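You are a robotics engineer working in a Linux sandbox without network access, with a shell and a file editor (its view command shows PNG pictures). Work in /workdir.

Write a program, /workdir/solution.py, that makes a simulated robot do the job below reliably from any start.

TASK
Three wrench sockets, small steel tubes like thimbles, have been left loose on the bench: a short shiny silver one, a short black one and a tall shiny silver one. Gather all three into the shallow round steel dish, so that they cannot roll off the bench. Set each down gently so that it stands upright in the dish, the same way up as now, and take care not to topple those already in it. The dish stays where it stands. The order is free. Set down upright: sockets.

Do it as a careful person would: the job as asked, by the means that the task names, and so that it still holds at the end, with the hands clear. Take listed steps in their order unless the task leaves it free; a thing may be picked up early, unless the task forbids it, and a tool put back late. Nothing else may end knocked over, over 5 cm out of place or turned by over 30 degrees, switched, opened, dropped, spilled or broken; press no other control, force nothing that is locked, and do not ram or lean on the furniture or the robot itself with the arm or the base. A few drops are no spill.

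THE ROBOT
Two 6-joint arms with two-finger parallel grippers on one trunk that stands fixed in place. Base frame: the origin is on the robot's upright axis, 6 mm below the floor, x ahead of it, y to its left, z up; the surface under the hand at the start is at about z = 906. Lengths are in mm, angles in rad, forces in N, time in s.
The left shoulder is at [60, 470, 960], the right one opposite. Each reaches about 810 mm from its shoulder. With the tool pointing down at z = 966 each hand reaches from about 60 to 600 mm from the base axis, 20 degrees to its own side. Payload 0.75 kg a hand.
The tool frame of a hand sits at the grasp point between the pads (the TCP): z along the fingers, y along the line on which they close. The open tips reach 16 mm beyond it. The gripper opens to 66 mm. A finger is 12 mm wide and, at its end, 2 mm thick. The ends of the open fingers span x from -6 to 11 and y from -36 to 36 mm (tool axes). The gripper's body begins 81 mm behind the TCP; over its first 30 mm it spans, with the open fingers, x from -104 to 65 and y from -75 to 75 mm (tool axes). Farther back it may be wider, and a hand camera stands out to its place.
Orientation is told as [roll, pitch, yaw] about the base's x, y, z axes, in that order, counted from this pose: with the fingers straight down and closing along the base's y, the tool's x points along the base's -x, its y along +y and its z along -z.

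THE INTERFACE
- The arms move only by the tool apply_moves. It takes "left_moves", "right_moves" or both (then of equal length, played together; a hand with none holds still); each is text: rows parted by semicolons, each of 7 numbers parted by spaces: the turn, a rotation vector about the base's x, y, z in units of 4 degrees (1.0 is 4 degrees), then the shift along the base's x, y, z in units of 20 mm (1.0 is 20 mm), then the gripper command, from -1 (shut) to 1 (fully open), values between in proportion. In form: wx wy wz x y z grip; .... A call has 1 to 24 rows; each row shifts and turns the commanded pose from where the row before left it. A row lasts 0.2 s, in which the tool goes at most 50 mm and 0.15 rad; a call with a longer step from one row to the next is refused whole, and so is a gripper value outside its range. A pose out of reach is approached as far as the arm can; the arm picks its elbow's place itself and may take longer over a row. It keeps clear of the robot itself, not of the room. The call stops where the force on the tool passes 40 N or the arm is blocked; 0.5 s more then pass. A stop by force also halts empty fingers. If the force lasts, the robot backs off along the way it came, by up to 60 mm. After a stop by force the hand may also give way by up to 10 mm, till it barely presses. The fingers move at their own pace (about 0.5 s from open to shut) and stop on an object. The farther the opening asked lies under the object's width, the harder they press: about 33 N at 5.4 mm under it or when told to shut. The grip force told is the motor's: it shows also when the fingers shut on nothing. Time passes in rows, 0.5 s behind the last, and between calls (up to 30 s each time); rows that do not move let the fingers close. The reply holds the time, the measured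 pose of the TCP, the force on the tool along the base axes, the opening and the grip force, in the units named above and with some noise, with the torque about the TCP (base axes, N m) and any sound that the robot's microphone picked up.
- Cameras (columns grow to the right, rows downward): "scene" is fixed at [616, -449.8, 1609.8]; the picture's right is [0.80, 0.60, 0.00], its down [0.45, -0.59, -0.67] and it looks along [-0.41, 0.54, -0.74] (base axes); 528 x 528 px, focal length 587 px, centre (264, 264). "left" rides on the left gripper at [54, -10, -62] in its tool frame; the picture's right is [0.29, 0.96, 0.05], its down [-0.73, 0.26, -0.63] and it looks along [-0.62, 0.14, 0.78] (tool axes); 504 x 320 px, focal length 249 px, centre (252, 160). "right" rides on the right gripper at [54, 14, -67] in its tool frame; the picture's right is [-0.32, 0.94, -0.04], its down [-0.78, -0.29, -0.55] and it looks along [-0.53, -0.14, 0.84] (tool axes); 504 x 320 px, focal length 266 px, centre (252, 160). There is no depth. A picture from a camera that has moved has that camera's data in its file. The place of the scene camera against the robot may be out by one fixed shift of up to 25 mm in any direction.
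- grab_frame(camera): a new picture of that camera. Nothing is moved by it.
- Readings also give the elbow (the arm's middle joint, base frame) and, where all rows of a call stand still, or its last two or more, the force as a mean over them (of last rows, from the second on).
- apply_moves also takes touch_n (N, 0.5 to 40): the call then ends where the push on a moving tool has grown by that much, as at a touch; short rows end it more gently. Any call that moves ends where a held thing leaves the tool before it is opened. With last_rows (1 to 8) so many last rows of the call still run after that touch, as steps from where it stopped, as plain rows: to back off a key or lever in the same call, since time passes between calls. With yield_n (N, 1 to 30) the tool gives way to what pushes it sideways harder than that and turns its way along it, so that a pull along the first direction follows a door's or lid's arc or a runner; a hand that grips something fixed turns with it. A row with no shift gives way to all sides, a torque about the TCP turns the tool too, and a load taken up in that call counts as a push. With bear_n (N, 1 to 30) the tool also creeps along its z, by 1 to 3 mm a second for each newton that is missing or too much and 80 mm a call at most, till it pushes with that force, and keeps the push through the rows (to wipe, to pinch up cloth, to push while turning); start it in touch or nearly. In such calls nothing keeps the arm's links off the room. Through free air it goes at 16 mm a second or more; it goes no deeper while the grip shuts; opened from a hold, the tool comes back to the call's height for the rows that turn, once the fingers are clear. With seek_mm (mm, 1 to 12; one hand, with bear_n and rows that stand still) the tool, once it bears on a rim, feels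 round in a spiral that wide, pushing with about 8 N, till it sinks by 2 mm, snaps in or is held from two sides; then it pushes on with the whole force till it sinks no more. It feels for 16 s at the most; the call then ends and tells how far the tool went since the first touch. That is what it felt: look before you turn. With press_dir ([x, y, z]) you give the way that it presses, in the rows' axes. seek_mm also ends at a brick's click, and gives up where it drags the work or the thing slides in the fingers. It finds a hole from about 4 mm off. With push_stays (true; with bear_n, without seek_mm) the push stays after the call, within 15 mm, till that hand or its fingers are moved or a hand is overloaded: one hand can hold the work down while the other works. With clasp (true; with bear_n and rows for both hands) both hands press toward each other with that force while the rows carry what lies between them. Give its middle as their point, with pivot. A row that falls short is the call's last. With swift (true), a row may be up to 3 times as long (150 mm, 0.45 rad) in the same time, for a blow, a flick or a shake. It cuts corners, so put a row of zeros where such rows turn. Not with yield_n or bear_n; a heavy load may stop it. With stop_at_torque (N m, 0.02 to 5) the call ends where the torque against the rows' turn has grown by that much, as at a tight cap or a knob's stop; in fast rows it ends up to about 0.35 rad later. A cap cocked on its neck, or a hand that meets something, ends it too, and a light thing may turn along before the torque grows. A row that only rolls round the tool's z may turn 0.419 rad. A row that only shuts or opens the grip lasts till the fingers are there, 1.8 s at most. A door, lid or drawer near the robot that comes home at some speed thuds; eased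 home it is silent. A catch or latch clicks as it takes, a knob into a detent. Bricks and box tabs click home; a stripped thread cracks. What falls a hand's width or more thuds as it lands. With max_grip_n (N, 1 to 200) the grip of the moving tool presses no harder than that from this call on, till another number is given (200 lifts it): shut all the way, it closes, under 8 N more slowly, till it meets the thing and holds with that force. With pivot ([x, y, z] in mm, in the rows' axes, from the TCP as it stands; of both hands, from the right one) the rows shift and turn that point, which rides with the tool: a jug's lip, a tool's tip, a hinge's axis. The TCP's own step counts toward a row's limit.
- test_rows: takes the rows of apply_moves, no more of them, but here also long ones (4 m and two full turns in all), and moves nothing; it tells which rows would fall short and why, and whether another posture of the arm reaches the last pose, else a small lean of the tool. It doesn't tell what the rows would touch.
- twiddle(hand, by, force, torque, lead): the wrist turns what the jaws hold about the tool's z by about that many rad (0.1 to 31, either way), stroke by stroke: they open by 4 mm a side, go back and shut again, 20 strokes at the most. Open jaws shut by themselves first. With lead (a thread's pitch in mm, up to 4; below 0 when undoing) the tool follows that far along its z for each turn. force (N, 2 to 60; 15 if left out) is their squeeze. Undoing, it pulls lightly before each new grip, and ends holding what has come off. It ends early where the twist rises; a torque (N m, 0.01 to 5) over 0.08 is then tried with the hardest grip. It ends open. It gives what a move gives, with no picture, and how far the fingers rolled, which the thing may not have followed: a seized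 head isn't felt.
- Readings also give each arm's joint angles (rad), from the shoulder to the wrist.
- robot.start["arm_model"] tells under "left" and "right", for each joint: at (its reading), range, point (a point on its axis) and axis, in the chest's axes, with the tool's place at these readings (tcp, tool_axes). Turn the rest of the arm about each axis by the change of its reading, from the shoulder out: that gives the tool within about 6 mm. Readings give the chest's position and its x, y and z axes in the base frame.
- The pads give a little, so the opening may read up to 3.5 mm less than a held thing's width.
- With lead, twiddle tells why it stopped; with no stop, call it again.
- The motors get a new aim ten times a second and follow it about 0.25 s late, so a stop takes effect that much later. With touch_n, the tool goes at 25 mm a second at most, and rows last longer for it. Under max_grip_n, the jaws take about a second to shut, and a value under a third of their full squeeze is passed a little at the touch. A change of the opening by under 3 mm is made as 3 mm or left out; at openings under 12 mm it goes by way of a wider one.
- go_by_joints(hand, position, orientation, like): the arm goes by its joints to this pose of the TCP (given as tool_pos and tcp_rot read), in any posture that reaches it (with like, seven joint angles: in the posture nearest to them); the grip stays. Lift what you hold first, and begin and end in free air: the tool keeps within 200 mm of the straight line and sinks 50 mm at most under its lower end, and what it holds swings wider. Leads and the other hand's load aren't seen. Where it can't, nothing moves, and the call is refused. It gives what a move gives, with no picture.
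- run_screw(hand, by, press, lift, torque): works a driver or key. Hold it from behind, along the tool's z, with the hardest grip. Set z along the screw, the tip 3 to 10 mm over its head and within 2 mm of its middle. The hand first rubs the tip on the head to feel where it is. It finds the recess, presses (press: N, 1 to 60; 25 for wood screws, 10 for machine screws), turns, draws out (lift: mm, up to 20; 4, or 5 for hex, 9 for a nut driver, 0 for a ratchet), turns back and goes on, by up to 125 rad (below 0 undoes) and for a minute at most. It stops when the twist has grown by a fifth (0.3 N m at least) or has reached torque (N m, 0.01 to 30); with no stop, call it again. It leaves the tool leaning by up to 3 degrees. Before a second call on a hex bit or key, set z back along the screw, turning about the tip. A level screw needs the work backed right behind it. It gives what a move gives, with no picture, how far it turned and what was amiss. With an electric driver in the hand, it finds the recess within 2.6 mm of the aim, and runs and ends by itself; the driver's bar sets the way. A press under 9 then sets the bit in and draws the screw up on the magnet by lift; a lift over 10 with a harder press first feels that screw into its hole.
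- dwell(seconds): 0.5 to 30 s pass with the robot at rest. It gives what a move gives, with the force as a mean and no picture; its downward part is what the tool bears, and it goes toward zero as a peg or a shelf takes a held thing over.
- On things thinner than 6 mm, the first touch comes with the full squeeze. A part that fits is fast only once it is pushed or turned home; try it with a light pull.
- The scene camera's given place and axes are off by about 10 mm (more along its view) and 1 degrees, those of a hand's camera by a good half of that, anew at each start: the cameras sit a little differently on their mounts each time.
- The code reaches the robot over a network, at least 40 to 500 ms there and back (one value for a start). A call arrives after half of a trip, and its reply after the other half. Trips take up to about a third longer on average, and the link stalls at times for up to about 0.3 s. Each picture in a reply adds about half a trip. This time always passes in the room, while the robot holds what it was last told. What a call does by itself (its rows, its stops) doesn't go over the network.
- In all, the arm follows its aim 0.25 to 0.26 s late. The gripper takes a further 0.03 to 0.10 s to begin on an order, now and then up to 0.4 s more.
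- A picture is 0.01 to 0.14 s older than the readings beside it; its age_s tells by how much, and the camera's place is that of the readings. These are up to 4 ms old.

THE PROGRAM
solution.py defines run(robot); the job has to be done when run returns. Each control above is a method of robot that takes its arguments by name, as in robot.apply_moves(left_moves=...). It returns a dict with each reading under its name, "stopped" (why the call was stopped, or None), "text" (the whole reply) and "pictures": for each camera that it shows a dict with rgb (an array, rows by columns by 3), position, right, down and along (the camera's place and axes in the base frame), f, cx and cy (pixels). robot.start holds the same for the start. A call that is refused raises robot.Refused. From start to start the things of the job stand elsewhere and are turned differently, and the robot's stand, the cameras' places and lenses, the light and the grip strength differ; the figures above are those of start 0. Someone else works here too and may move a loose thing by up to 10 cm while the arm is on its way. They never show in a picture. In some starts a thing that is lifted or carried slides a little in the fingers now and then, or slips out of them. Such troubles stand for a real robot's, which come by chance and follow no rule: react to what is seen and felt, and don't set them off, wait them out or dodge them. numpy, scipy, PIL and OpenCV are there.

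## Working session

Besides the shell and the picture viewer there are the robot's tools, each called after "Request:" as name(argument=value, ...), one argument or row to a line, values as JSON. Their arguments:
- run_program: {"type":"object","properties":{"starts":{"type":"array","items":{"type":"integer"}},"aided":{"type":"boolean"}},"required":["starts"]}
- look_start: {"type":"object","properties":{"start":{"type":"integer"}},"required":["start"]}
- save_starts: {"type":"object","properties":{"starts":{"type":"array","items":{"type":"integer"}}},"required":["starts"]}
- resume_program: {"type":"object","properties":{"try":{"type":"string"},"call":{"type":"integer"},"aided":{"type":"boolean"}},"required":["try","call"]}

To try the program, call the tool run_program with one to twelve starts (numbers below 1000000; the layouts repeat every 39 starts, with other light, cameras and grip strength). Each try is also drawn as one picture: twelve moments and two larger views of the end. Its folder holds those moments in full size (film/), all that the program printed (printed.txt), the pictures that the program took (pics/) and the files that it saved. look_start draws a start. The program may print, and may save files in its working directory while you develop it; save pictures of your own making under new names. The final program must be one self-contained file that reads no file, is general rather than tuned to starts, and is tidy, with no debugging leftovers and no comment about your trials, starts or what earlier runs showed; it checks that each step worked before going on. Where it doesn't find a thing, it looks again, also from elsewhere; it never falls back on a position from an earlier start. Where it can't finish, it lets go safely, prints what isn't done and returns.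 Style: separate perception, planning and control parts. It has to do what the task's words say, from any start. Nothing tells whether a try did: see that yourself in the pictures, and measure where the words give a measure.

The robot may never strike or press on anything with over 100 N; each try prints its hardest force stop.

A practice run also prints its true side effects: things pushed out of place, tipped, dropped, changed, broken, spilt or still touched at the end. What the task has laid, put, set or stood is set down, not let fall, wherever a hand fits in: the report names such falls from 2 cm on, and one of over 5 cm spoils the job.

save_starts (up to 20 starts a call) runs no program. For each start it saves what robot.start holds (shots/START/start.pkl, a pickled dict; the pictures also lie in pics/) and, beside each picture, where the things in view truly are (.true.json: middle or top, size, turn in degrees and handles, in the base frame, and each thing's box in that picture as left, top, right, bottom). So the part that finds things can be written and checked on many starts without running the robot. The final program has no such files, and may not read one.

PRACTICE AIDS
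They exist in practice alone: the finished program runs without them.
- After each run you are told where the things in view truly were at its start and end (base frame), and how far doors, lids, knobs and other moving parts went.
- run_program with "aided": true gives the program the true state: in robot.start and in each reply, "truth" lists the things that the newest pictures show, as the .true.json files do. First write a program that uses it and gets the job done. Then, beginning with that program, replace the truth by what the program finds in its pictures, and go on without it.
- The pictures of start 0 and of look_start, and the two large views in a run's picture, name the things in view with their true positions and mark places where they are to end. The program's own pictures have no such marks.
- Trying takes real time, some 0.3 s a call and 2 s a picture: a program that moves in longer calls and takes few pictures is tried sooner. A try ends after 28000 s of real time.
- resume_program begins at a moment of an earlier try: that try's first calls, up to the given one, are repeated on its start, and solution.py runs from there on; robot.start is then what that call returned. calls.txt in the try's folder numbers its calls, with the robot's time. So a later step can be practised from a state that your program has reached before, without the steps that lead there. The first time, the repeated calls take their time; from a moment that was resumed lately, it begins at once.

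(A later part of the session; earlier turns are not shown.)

```bash
cd /workdir && ls && cat build.sh && wc -l src/*.py && cat src/p0_head.py src/p0b_things.py src/p1_view.py
```

```text
build.sh
pics
runs
shots
solution.py
src
src_v1
start0
tmp
#!/bin/sh
cd /workdir
if [ "$1" = dev ]; then cat $(LC_ALL=C ls src/p*.py) src/z_dev.py > solution.py; else cat $(LC_ALL=C ls src/p*.py) > solution.py; fi
python3 -c "import ast;exec(compile(open('solution.py').read(),'s','exec'))" && wc -l solution.py
   57 src/p0_head.py
  135 src/p0b_things.py
  156 src/p1_view.py
  188 src/p2_find.py
   99 src/p2b_toppled.py
   78 src/p3_bench.py
  452 src/p4_plan.py
  221 src/p5_arm.py
  304 src/p6_job.py
   45 src/z_dev.py
 1735 total
"""Gather three wrench sockets into the steel dish and leave them standing upright.

Lengths are in mm, angles in rad, forces in N; positions are in the base frame.
"""

import contextlib
import copy
import functools
import itertools
from dataclasses import dataclass, field, replace

import cv2
import numpy as np
from scipy.spatial import KDTree
from scipy.spatial.transform import Rotation

UP = np.array([0.0, 0.0, 1.0])
TOOL_DOWN = np.diag([-1.0, 1.0, -1.0])
HANDS = ("left", "right")
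FULL_OPENING = 66.0
PAD_MIDDLE = np.array([2.6, 0.0, 1.4])
PAD_END = np.array([3.0, 0.0, 6.0])
FINGERTIP = np.array([3.5, 0.0, 16.0])
ROUGH_BENCH_HEIGHT = 903.0
WORK_AREA = (220.0, -480.0, 720.0, 480.0)


def unit(v):
    return v / np.maximum(np.linalg.norm(v, axis=-1, keepdims=True), 1e-9)


def spokes(count):
    """Level unit vectors, evenly spread round the circle."""
    angles = np.arange(count) * 2 * np.pi / count
    return np.stack([np.cos(angles), np.sin(angles), 0 * angles], axis=-1)


def turn_to(axis):
    """A turn that brings the upright onto this axis."""
    return Rotation.from_euler("yz", [np.arctan2(np.hypot(*axis[:2]), axis[2]),
                                      np.arctan2(axis[1], axis[0])])


def level_distance(a, b):
    return np.linalg.norm((a - b)[..., :2], axis=-1)


def tool_pose(reading, hand):
    turn = Rotation.from_euler("xyz", reading[hand + "_tcp_rot"]).as_matrix()
    return np.array(reading[hand + "_tool_pos"], float), turn @ TOOL_DOWN


def finger_section(opening, z):
    """Bounds (x_low, x_high, y_inner, y_outer) of the +y finger at the tool's z."""
    back = 16.0 - z
    return (-1.3 - 0.358 * back, 8.4 + 0.203 * back,
            opening / 2 + 0.098 * back, opening / 2 + 2.2 + 0.435 * back)


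@dataclass(frozen=True)
class Kind:
    """Nominal shape of a socket: a tube, open at the top, on a narrower foot."""
    name: str
    shiny: bool
    height: float
    radius: float
    bore: float
    foot: float
    grip_depth: float

    def rest_height(self, slope):
        """How high the middle lies over the ground when the axis rises at this angle."""
        return self.height / 2 * abs(np.sin(slope)) + self.foot * np.cos(slope)


SHORT_SILVER = Kind("short silver socket", True, 34.3, 16.2, 11.15, 14.0, 12.0)
BLACK = Kind("black socket", False, 34.7, 16.5, 12.2, 14.4, 12.0)
TALL_SILVER = Kind("tall silver socket", True, 64.0, 18.2, 12.65, 16.1, 20.0)
KINDS = (SHORT_SILVER, BLACK, TALL_SILVER)

# Slopes of a toppled socket's axis. A lying one slopes a little, as its foot is narrower.
LYING, PROPPED, UPTURNED = 0.09, 0.63, -np.pi / 2


@dataclass
class Socket:
    kind: Kind
    top: np.ndarray
    axis: np.ndarray = field(default_factory=UP.copy)
    score: float = 0.0

    @classmethod
    def standing(cls, kind, base):
        return cls(kind, base + kind.height * UP)

    @classmethod
    def centred(cls, kind, middle, axis, score=0.0):
        return cls(kind, middle + kind.height / 2 * axis, axis, score)

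    @property
    def base(self):
        return self.top - self.kind.height * self.axis

    @property
    def middle(self):
        return (self.top + self.base) / 2

    @property
    def upright(self):
        return self.axis[2] > 0.9

    @property
    def lying(self):
        return abs(self.axis[2]) < 0.2

    @property
    def slope(self):
        return np.arctan2(self.axis[2], np.hypot(*self.axis[:2]))

    @property
    def landmark(self):
        """The point that a picture tells best."""
        return self.top if self.upright else self.middle

    @property
    def grip_point(self):
        return self.top - self.kind.grip_depth * self.axis

    def hull(self):
        """Points on the socket's wall, from end to end."""
        ring = self.kind.radius * turn_to(self.axis).apply(spokes(12))
        return (np.linspace(self.base, self.top, 3)[:, None] + ring).reshape(-1, 3)

    def distance(self, points):
        offset = points - self.middle
        along = offset @ self.axis
        across = np.sqrt(np.maximum((offset ** 2).sum(axis=-1) - along ** 2, 0)) - self.kind.radius
        beyond = abs(along) - self.kind.height / 2
        return (np.hypot(np.maximum(across, 0), np.maximum(beyond, 0))
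                + np.minimum(np.maximum(across, beyond), 0))


@dataclass
class Dish:
    """A flat floor of the given radius with a flared wall; base is its middle on the bench."""
    base: np.ndarray
    radius: float
    score: float = 0.0

    @property
    def floor(self):
        return self.base + 0.078 * self.radius * UP

    @property
    def rim(self):
        return self.base + 0.546 * self.radius * UP

    @property
    def rim_radius(self):
        return 1.275 * self.radius

    def hull(self):
        return np.concatenate([self.base + self.radius * spokes(16),
                               self.rim + self.rim_radius * spokes(16)])

    def distance(self, points):
        """From each point to the dish's wall."""
        out = level_distance(points, self.base) - self.radius
        up = points[..., 2] - self.floor[2]
        run, rise = self.rim_radius - self.radius, self.rim[2] - self.floor[2]
        share = np.clip((out * run + up * rise) / (run ** 2 + rise ** 2), 0, 1)
        return np.hypot(out - share * run, up - share * rise) - 3.0

    def covers(self, point):
        return level_distance(point, self.base) < self.rim_radius

    def bears(self, socket):
        """Whether the socket stands upright on the floor, clear of the wall."""
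        room = self.radius - socket.kind.foot
        return socket.upright and level_distance(socket.top, self.base) < room


class Clutter:
    """The other things on the bench, known by the cells they cover and taken as equally high."""
    HEIGHT = 70.0

    def __init__(self, cells):
        self.cells = KDTree(cells[:, :2])

    def distance(self, points):
        aside = self.cells.query(points[..., :2], distance_upper_bound=80)[0]
        return np.hypot(np.minimum(aside, 80), np.maximum(points[..., 2] - self.HEIGHT, 0))


# -------------------------------------------------------------------------- perception

def camera_pose(picture):
    axes = np.stack([picture[name] for name in ("right", "down", "along")], axis=1)
    return np.array(picture["position"], float), axes


class View:
    """A picture, as log brightness, with the pose of its camera."""

    def __init__(self, picture, position, axes):
        self.position, self.axes = position, axes
        self.focal = picture["f"]
        self.middle = np.array([picture["cx"], picture["cy"]]) - 0.5
        grey = np.asarray(picture["rgb"], np.float32).mean(axis=2)
        self.tone = np.log(cv2.GaussianBlur(grey, (0, 0), 0.6) + 12.0)

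    def project(self, points):
        local = (points - self.position) @ self.axes
        return self.focal * local[..., :2] / np.maximum(local[..., 2:], 1.0) + self.middle

    def at_pixels(self, pixels):
        """The tone at these pixels; NaN outside the picture and where it is hidden."""
        count = pixels.size // 2
        flat = np.zeros((count // 512 + 1, 512, 2), np.float32)
        flat.reshape(-1, 2)[:count] = pixels.reshape(-1, 2)
        tones = cv2.remap(self.tone, flat, None, cv2.INTER_LINEAR, borderValue=np.nan)
        return tones.ravel()[:count].reshape(pixels.shape[:-1])

    def at(self, points):
        return self.at_pixels(self.project(points))

    def pixel_size(self, point):
        return (point - self.position) @ self.axes[:, 2] / self.focal

    def slide_to(self, point, z):
        """The point at height z on the line of sight through the given one."""
        ray = point - self.position
        return self.position + ray * (z - self.position[2]) / ray[2]

    def hide(self, corners, margin):
        """Blank what the convex body with these corners covers."""
        hull = cv2.convexHull(np.round(self.project(corners)).astype(np.int32))
        mask = np.zeros(self.tone.shape, np.uint8)
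        cv2.fillConvexPoly(mask, hull, 1)
        cv2.polylines(mask, [hull], True, 1, 2 * margin)
        self.tone = np.where(mask, np.float32(np.nan), self.tone)

    def without(self, things, margin=3):
        view = copy.copy(self)
        for thing in things:
            view.hide(thing.hull(), margin)
        return view

    def edges(self, points, tangents):
        """Pixels and pixel normals of an outline given by points and tangents."""
        pixels = self.project(points)
        along = unit(self.project(points + 0.1 * tangents) - pixels)
        return pixels, np.stack([-along[..., 1], along[..., 0]], axis=-1)


def fit_outline(view, outline, guess, spread, reaches, polarity=1.0, contrast=0.12):
    """Adjust parameters until outline(parameters) -> (pixels, normals) lies on edges.

    Polarity is +1 where the tone rises along the normal, -1 where it falls and 0 for
    either. Spread is how far each parameter is expected to be off, and reaches are the
    search widths in pixels, pass by pass. Gives the parameters and, for each outline
    point, 1 if it lies on an edge, 0 if not and NaN if it is hidden.
    """
    guess, spread = np.array(guess, float), np.array(spread, float)
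    polarity = np.reshape(polarity, (-1, 1))
    scaled = np.zeros(len(guess))
    for reach in reaches:
        pixels, normals = outline(guess + scaled * spread)
        offsets = np.arange(-reach, reach + 0.01, 0.25)
        lines = pixels[:, None] + offsets[:, None] * normals[:, None]
        rise = (np.exp(view.at_pixels(lines + normals[:, None]) / 2)
                - np.exp(view.at_pixels(lines - normals[:, None]) / 2)) / 5
        rise = np.where(polarity == 0, np.abs(rise), polarity * rise)
        visible = np.isfinite(rise[:, len(offsets) // 2])
        rise = np.nan_to_num(rise) * (1 - 0.4 * (offsets / reach) ** 2)
        wanted = offsets[rise.argmax(axis=1)]
        found = rise.max(axis=1) > contrast
        slopes = np.stack([((outline(guess + (scaled + 0.01 * e) * spread)[0] - pixels)
                            * normals).sum(axis=1) / 0.01 for e in np.eye(len(guess))], axis=1)
        step = np.zeros(len(guess))
        for tolerance in np.geomspace(reach, max(reach / 5, 0.6), 4):
            weighted = slopes.T * found / (1 + ((wanted - slopes @ step) / tolerance) ** 2)
            step = np.linalg.solve(weighted @ slopes + np.eye(len(guess)),
                                   weighted @ wanted - scaled)
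        scaled += step
    on_edge = found & (np.abs(wanted - slopes @ step) < 1.5)
    return guess + scaled * spread, np.where(visible, on_edge, np.nan)


def finger_outline(opening):
    """Points and tangents of the fingers' outline as a hand camera sees it (tool frame)."""
    low, high, inner, outer = finger_section(opening, 16)
    low_back, high_back, inner_back, outer_back = finger_section(opening, -20)
    lines = [((high_back, outer_back, -20), (high, outer, 16), 14),
             ((high, inner, 16), (low, inner, 16), 8),
             ((low, inner, 16), (low_back, inner_back, -20), 14)]
    points, tangents = [], []
    for side, (start, end, count) in itertools.product((-1, 1), lines):
        start, end = np.array([start, end]) * [1, side, 1]
        points.append(start + np.linspace(0.12, 0.88, count)[:, None] * (end - start))
        tangents.append(np.tile(side * unit(end - start), (count, 1)))
    return np.concatenate(points), np.concatenate(tangents)


class HandCamera:
    """A hand's camera, with its pose on the tool measured from the fingers that it sees."""

    def __init__(self, picture, tcp, tool):
        position, axes = camera_pose(picture)
        self.told_position, self.told_axes = (position - tcp) @ tool, tool.T @ axes
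        self.position, self.axes, self.quality = self.told_position, self.told_axes, 0.0

    def calibrate(self, picture, opening):
        view = View(picture, self.told_position, self.told_axes)
        points, tangents = finger_outline(opening)

        def outline(error):
            view.position = self.told_position + self.told_axes @ error[:3]
            view.axes = self.told_axes @ Rotation.from_rotvec(error[3:]).as_matrix()
            return view.edges(points, tangents)

        normals = outline(np.zeros(6))[1]
        shifts = np.mgrid[-15:15.1:1.5, -15:15.1:1.5, -27:27.1:3].reshape(3, -1).T
        pixels = view.project(points - (shifts @ self.told_axes.T)[:, None])
        rise = view.at_pixels(pixels + 4 * normals) - view.at_pixels(pixels - 4 * normals)
        best = shifts[np.clip(np.nan_to_num(rise), -0.6, 0.6).mean(axis=1).argmax()]
        error, on_edge = fit_outline(view, outline, [*best, 0, 0, 0],
                                     [4, 4, 6, 0.006, 0.006, 0.008], (9, 6, 3, 3))
        quality = np.nan_to_num(on_edge).mean()
        if quality > self.quality:
            outline(error)
            self.position, self.axes, self.quality = view.position, view.axes, quality

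    def read_tool_pose(self, picture):
        """The tool's pose as the motors read it when the picture was taken."""
        position, axes = camera_pose(picture)
        tool = axes @ self.told_axes.T
        return position - tool @ self.told_position, tool

    def view(self, picture, tcp, tool, opening):
        """The picture as taken from this tool pose, with the fingers blanked."""
        view = View(picture, tcp + tool @ self.position, tool @ self.axes)
        for side in (-1, 1):
            corners = [(x, side * y, z) for z in (16, -55)
                       for x in finger_section(opening, z)[:2]
                       for y in finger_section(opening, z)[2:]]
            view.hide(tcp + np.array(corners) @ tool.T, margin=2)
        return view
```

```bash
cd /workdir && cat src/p2_find.py src/p2b_toppled.py
```

```text
def grid(area, z, cell):
    """Points at height z that cover the area (x_low, y_low, x_high, y_high)."""
    xy = np.mgrid[area[0]:area[2]:cell, area[1]:area[3]:cell].reshape(2, -1).T
    return np.column_stack([xy, np.full(len(xy), z)])


def around(point, reach):
    return point[0] - reach, point[1] - reach, point[0] + reach, point[1] + reach


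def peaks(points, scores, apart, count):
    """Indices of the best scoring points that lie apart from each other."""
    order, chosen = np.argsort(-scores), []
    while len(order) and len(chosen) < count:
        chosen.append(order[0])
        order = order[np.linalg.norm(points[order] - points[order[0]], axis=1) > apart]
    return chosen


def support(contrast, full, hidden=0.35):
    """Mean over the last axis of how far each contrast reaches the full one."""
    return np.nan_to_num(np.clip(contrast / full, -0.5, 1.0), nan=hidden).mean(axis=-1)


def middle_tone(tones, share=0.5):
    """The quantile of the visible tones along the last axis; NaN if there are none."""
    rank = (np.isfinite(tones).sum(axis=-1, keepdims=True) - 1) * share
    return np.take_along_axis(np.sort(tones), np.round(rank).astype(int), axis=-1)


def standing_scores(view, kind, tops):
    """How much the picture looks like an upright socket with its top at each point."""
    out = spokes(16)
    tops = tops[:, None]
    rim = view.at(tops + (kind.bore + 1.8) * out)
    bore = view.at(tops + (kind.bore - 2.0) * out)
    core = view.at(tops + 0.4 * kind.bore * out)
    facing = ((view.position - tops) * out).sum(axis=-1, keepdims=True) > 2 * kind.radius
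    border = tops + np.where(facing, kind.foot * out - kind.height * UP, kind.radius * out)
    outside = view.at(border + 4.0 * out)
    if kind.shiny:
        beside = view.at(tops + (kind.radius + 2.5) * out)
        chamfer = view.at(tops + (kind.radius - 0.5) * out)
        dull = np.nan_to_num(middle_tone(outside) - middle_tone(rim, 0.75))[:, 0]
        return (0.7 * support(rim - np.maximum(bore, core), 1.2)
                + 0.3 * support(np.maximum(abs(rim - beside), abs(rim - chamfer)), 0.35)
                - np.clip(dull - 0.2, 0.0, 0.5))
    bench = middle_tone(outside, 0.7)
    wall = view.at((border + tops) / 2)
    outline = support(outside - view.at(border - 2.5 * out), 0.7)
    dark = support(bench - np.maximum(np.maximum(rim, core), wall), 0.5)
    hollow = support(rim - bore, 0.4)
    return 0.6 * np.minimum(outline, dark) + 0.4 * np.minimum(hollow, dark)


def fit_mouth(view, socket, depth_spread):
    """Refine where a socket's top is from the edge of its bore."""
    kind = socket.kind
    out = turn_to(socket.axis).apply(spokes(56))
    tangents = np.cross(socket.axis, out)
    sight = unit(socket.top - view.position)
    steps = np.stack([out[0], tangents[0], sight])
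    reach = float(np.clip(2.0 / view.pixel_size(socket.top), 1.5, 6.0))
    shift, on_edge = fit_outline(
        view, lambda s: view.edges(socket.top + s @ steps + kind.bore * out, tangents),
        [0, 0, 0], [3, 3, depth_spread], (reach, 0.6 * reach + 0.5, 2),
        contrast=0.25 if kind.shiny else 0.05)
    return replace(socket, top=socket.top + shift @ steps), np.nan_to_num(on_edge).mean()


def tallness(view, top):
    """Above 0 if a socket's wall goes on below a short one's foot, below 0 if it ends there."""
    toward = unit((view.position - top) * [1, 1, 0])
    across = np.cross(UP, toward)
    depths = np.linspace(SHORT_SILVER.height + 9, TALL_SILVER.height - 3, 8)
    front = top + 12 * toward - depths[:, None, None] * UP
    if unit(view.position - top)[2] > 0.96:
        return 0.0
    wall = view.at(front + np.linspace(-9, 9, 7)[:, None] * across)
    left, right = (middle_tone(view.at(front + side * np.array([[22], [25], [28]]) * across))
                   for side in (-1, 1))
    busy = np.fmin(abs(wall - left), abs(wall - right)).ravel()
    steps = abs(np.diff(wall, axis=1)).ravel()
    return float(support(busy, 0.8, 0.55) + support(steps, 0.3, 0.55) - 1.1)


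def standing_candidates(view, kind):
    """Scored upright sockets of this kind."""
    tops = grid(WORK_AREA, kind.height, 1.5)
    tops = tops[np.isfinite(view.at(tops))]
    halo = view.at(tops[:, None] + (kind.bore + 1.8 if kind.shiny else kind.radius + 4) * spokes(6))
    tops = tops[(halo - view.at(tops)[:, None] > 0.4).sum(axis=1) >= 2]
    found = []
    for index in peaks(tops, standing_scores(view, kind, tops), 20, 3):
        socket, seen = fit_mouth(view, Socket(kind, tops[index]), 15)
        socket.score = (standing_scores(view, kind, socket.top[None])[0] * min(1, seen / 0.75)
                        - 0.1 * (socket.base[2] / 22) ** 2)
        if kind.shiny:
            agreement = tallness(view, socket.top) * (1 if kind is TALL_SILVER else -1)
            socket.score += 0.5 * np.clip(agreement, -0.6, 0.0)
        found.append(socket)
    return [socket for socket in found if socket.score > 0.6]


def find_standing(view, kinds=KINDS):
    """The most likely upright socket of each kind, with no mouth given to two kinds."""
    def distinct(a, b):
        return np.linalg.norm(view.slide_to(a.top, b.top[2]) - b.top) > 1.4 * b.kind.radius

    choices = [standing_candidates(view, kind) + [None] for kind in kinds]
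    groups = [[s for s in group if s] for group in itertools.product(*choices)]
    groups = [g for g in groups if all(distinct(a, b) for a, b in itertools.combinations(g, 2))]
    best = max(groups, key=lambda group: sum(socket.score - 0.7 for socket in group))
    return {socket.kind: socket for socket in best}


def track_mouth(view, socket, reach):
    """The best match, with its score, for a socket seen from above within reach of its place."""
    kind, out = socket.kind, spokes(24)
    level = grid(around(socket.top, reach), socket.top[2], 1.0 if reach < 15 else 1.5)
    sight = unit(socket.top - view.position)
    tops = np.concatenate([level + depth * sight for depth in (0, 4, -4, 8, -8, 13, -13)])
    bore, rim, edge, beyond = (view.at(tops[:, None] + radius * out) for radius in (
        kind.bore - 1.4, kind.bore + 1.4, kind.radius - 1.4, kind.radius + 1.4))
    if kind.shiny:
        scores = 0.7 * support(rim - bore, 0.8) + 0.3 * support(abs(beyond - edge), 0.3)
    else:
        scores = 0.5 * support(rim - bore, 0.18) + 0.5 * support(beyond - edge, 0.4)
    best = scores.argmax()
    return fit_mouth(view, replace(socket, top=tops[best], score=scores[best]), 6)[0]


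def dish_outline(view, dish, count):
    """Pixels and normals of the floor's edge, then of the rim."""
    out = spokes(count)
    points = np.concatenate([dish.floor + dish.radius * out, dish.rim + dish.rim_radius * out])
    return view.edges(points, np.tile(np.cross(UP, out), (2, 1)))


def fit_dish(view, dish, slack=5.0, rim_slack=0.05):
    """Refine the place and size of the dish; its score is the share of its edges seen."""
    count = 72

    def moved(change):
        return Dish(dish.base + [change[0], change[1], 0], dish.radius + change[2])

    def outline(change):
        pixels, normals = dish_outline(view, moved(change), count)
        pixels[count:] += change[3:5] + change[5] * normals[count:]
        return pixels, normals

    pixel = view.pixel_size(dish.floor)
    reach = max(slack / pixel, 3.0)
    overhead = unit(view.position - dish.floor)[2] > 0.9
    change, on_edge = fit_outline(
        view, outline, np.zeros(6), [slack, slack, 2.5, *[rim_slack / pixel] * 3],
        (reach, 0.6 * reach, 3, 2), np.repeat([-1.0 * overhead, 0.0], count), contrast=0.08)
    return replace(moved(change), score=support(on_edge, 1.0, hidden=0.4))


def find_dish(view, area=WORK_AREA):
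    out = spokes(20)
    bases = grid(area, 0.0, 4.0)
    bases = bases[np.isfinite(view.at(bases[:, None] + 50 * spokes(4))).sum(axis=1) >= 2]
    found = []
    for radius in (53.0, 57.0, 61.0):
        dish = Dish(bases[:, None], radius)
        scores = 0
        for middle, size in ((dish.floor, dish.radius), (dish.rim, dish.rim_radius)):
            step = view.at(middle + (size - 3) * out) - view.at(middle + (size + 3) * out)
            scores = scores + support(abs(step), 0.25)
        floor = view.at(dish.floor + 0.45 * radius * out[::2])
        scores = scores - support(abs(floor - np.roll(floor, 3, axis=1)), 0.5)
        found += [fit_dish(view, Dish(bases[i], radius), rim_slack=0.5)
                  for i in peaks(bases, scores, 10, 3)]
    return max((d for d in found if d.score > 0.55), key=lambda d: d.score, default=None)


def find_clutter(view, dish, sockets):
    """Whatever else breaks the plain look of the bench behind its front edge."""
    view = view.without([dish, *sockets], margin=10)
    cells = grid((330, -520, 800, 520), 0.0, 6.0)
    cells = cells[level_distance(cells, dish.base) > dish.rim_radius + 30]
    tones = view.at(cells[:, None] + np.concatenate([4 * spokes(5), 8 * spokes(11)]))
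    contrast = (middle_tone(tones, 0.85) - middle_tone(tones, 0.15))[:, 0]
    return Clutter(cells[contrast > 0.5])


def silhouette(view, kind, middles, axes):
    """Pixels and outward normals of the outline that a socket has in each of these poses.

    The outline is an arc at either end and the two stepped flanks. Complex numbers hold
    places in the plane of the axis (real part) and the camera.
    """
    sight = view.position - middles
    side = unit(np.cross(axes, sight))
    frames = np.stack(np.broadcast_arrays(axes, np.cross(side, axes), side), axis=1)
    eyes = (frames[:, :2] @ sight[..., None])[..., 0] @ [1, 1j]
    corners = np.array([share * kind.height + way * radius for way in (1j, -1j) for share, radius
                        in ((0.5, kind.radius), (-0.04, kind.radius), (-0.5, kind.foot))])
    bearings = np.angle(1 - corners / eyes[:, None])
    ends = np.repeat(corners[np.stack([bearings.argmin(1), bearings.argmax(1)], 1)], 8, axis=1)
    arc = np.tile(np.linspace(-1.1, 1.1, 8), 2)
    caps = np.stack([ends.real, ends.imag * np.cos(arc), ends.imag * np.sin(arc)], axis=-1)
    flanks = np.array([(share * kind.height, 0, way * (kind.radius if share > 0 else kind.foot))
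                       for share in (0.42, 0.29, 0.16, 0.03, -0.16, -0.25, -0.34, -0.43)
                       for way in (1, -1)])
    tangents = np.array([(0, -np.sin(a), np.cos(a)) for a in arc] + [(1, 0, 0)] * 16)
    points = middles[:, None] + np.concatenate([caps @ frames, flanks @ frames], axis=1)
    pixels, normals = view.edges(points, tangents @ frames)
    normals *= np.sign(((pixels - view.project(middles)[:, None]) * normals).sum(2, keepdims=True))
    end_on = eyes.imag < 0.35 * abs(eyes.real)
    pixels[end_on, 16:], normals[end_on, 16:] = pixels[end_on, :16], normals[end_on, :16]
    return pixels, normals


def toppled_scores(view, kind, middles, axes, grain):
    """How much the picture looks like a socket in each pose, to within about grain mm."""
    pixels, normals = silhouette(view, kind, middles, axes)
    step = normals * np.maximum(grain / view.pixel_size(middles), 1.0)[:, None, None]
    deep, inner, outer, far = (view.at_pixels(pixels + n * step) for n in (-2.2, -1, 1.2, 3.2))
    centres = view.project(middles)[:, None]
    body = np.hstack([view.at_pixels(centres + share * (pixels - centres)) for share in (0.3, 0.8)])
    if kind.shiny:
        edge = np.maximum(abs(inner - outer), 0.5 * abs(deep - outer)) - abs(outer - far)
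        shade = np.maximum(middle_tone(body, 0.08), middle_tone(far) - 0.9)
        finish = (middle_tone(body, 0.92) - shade) / 0.7
    else:
        edge = outer - np.maximum(inner, deep) - 0.5 * abs(outer - far)
        finish = (middle_tone(far) - middle_tone(body, 0.8)) / 0.4
    return support(np.tanh(edge / 0.35), 1.0, 0.3) * support(finish, 1.0, 0.0).clip(0)


def direction(heading, slope):
    return np.stack(np.broadcast_arrays(np.cos(heading) * np.cos(slope),
                                        np.sin(heading) * np.cos(slope), np.sin(slope)), axis=-1)


def fit_toppled(view, socket, depth_spread):
    """The best match, with its score, close to this pose of a toppled socket."""
    kind, middle, slope = socket.kind, socket.middle, socket.slope
    heading = np.arctan2(socket.axis[1], socket.axis[0])
    propped = not socket.lying and slope > -1.5
    ways = np.array([[1, 0, 0], [0, 1, 0], 3 * unit(middle - view.position)])
    trials = np.array(list(itertools.product(*[(0, -1, 1)] * 4, (0, -1, 1) if propped else (0,))))
    for step in (2, 2, 1.5, 1.5, 1, 1, 0.6, 0.6, 0.3, 0.3):
        middles = middle + step * trials[:, :3] @ ways
        headings = heading + step * trials[:, 3] * 2 / kind.height
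        slopes = np.minimum(slope + step * trials[:, 4] * 0.03, 1.1)
        scores = (toppled_scores(view, kind, middles, direction(headings, slopes),
                                 max(0.7 * step, 0.55))
                  - 0.05 * ((middles[:, 2] - socket.middle[2]) / depth_spread) ** 2)
        best = scores.argmax()
        middle, heading, slope = middles[best], headings[best], slopes[best]
    return Socket.centred(kind, middle, direction(heading, slope), scores[best] - 0.06 * propped)


def find_toppled(view, kind, area, ground=0.0, slopes=(LYING, UPTURNED), depth_spread=25.0):
    """Scored sockets of this kind in the area whose axis has one of the slopes, best first."""
    found = []
    for slope in slopes:
        middles = grid(area, ground + kind.rest_height(slope), 3.0)
        tones = view.at(middles[:, None] + np.concatenate([r * spokes(7) for r in (4, 13, 28)]))
        middles = middles[((middle_tone(tones, 0.9) - middle_tone(tones, 0.1))[:, 0] > 0.4)
                          & np.isfinite(view.at(middles))]
        axes = direction(np.radians([0] if slope < -1.5 else np.arange(0, 360, 15)), slope)
        scores = np.array([toppled_scores(view, kind, middles, axis, 2.0) for axis in axes])
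        for index in peaks(middles, scores.max(axis=0), 5, 5):
            for axis in np.roll(axes, -scores[:, index].argmax(), axis=0)[::6]:
                guess = Socket.centred(kind, middles[index], axis)
                found.append(fit_toppled(view, guess, depth_spread))
    return sorted((s for s in found if s.score > 0.5), key=lambda socket: -socket.score)


def track(view, socket, reach):
    """The socket as it is seen within reach of its place and turned as before, else None."""
    if socket.upright:
        seen = track_mouth(view, socket, reach)
        return seen if seen.score > 0.7 else None
    ground = socket.middle[2] - socket.kind.rest_height(socket.slope)
    found = find_toppled(view, socket.kind, around(socket.middle, reach), ground, [socket.slope],
                         0.4 * reach)
    found = [s for s in [*found, fit_toppled(view, socket, 0.4 * reach)]
             if s.axis @ socket.axis > 0.93 and s.score > 0.42]
    return max(found, key=lambda s: s.score, default=None)
```

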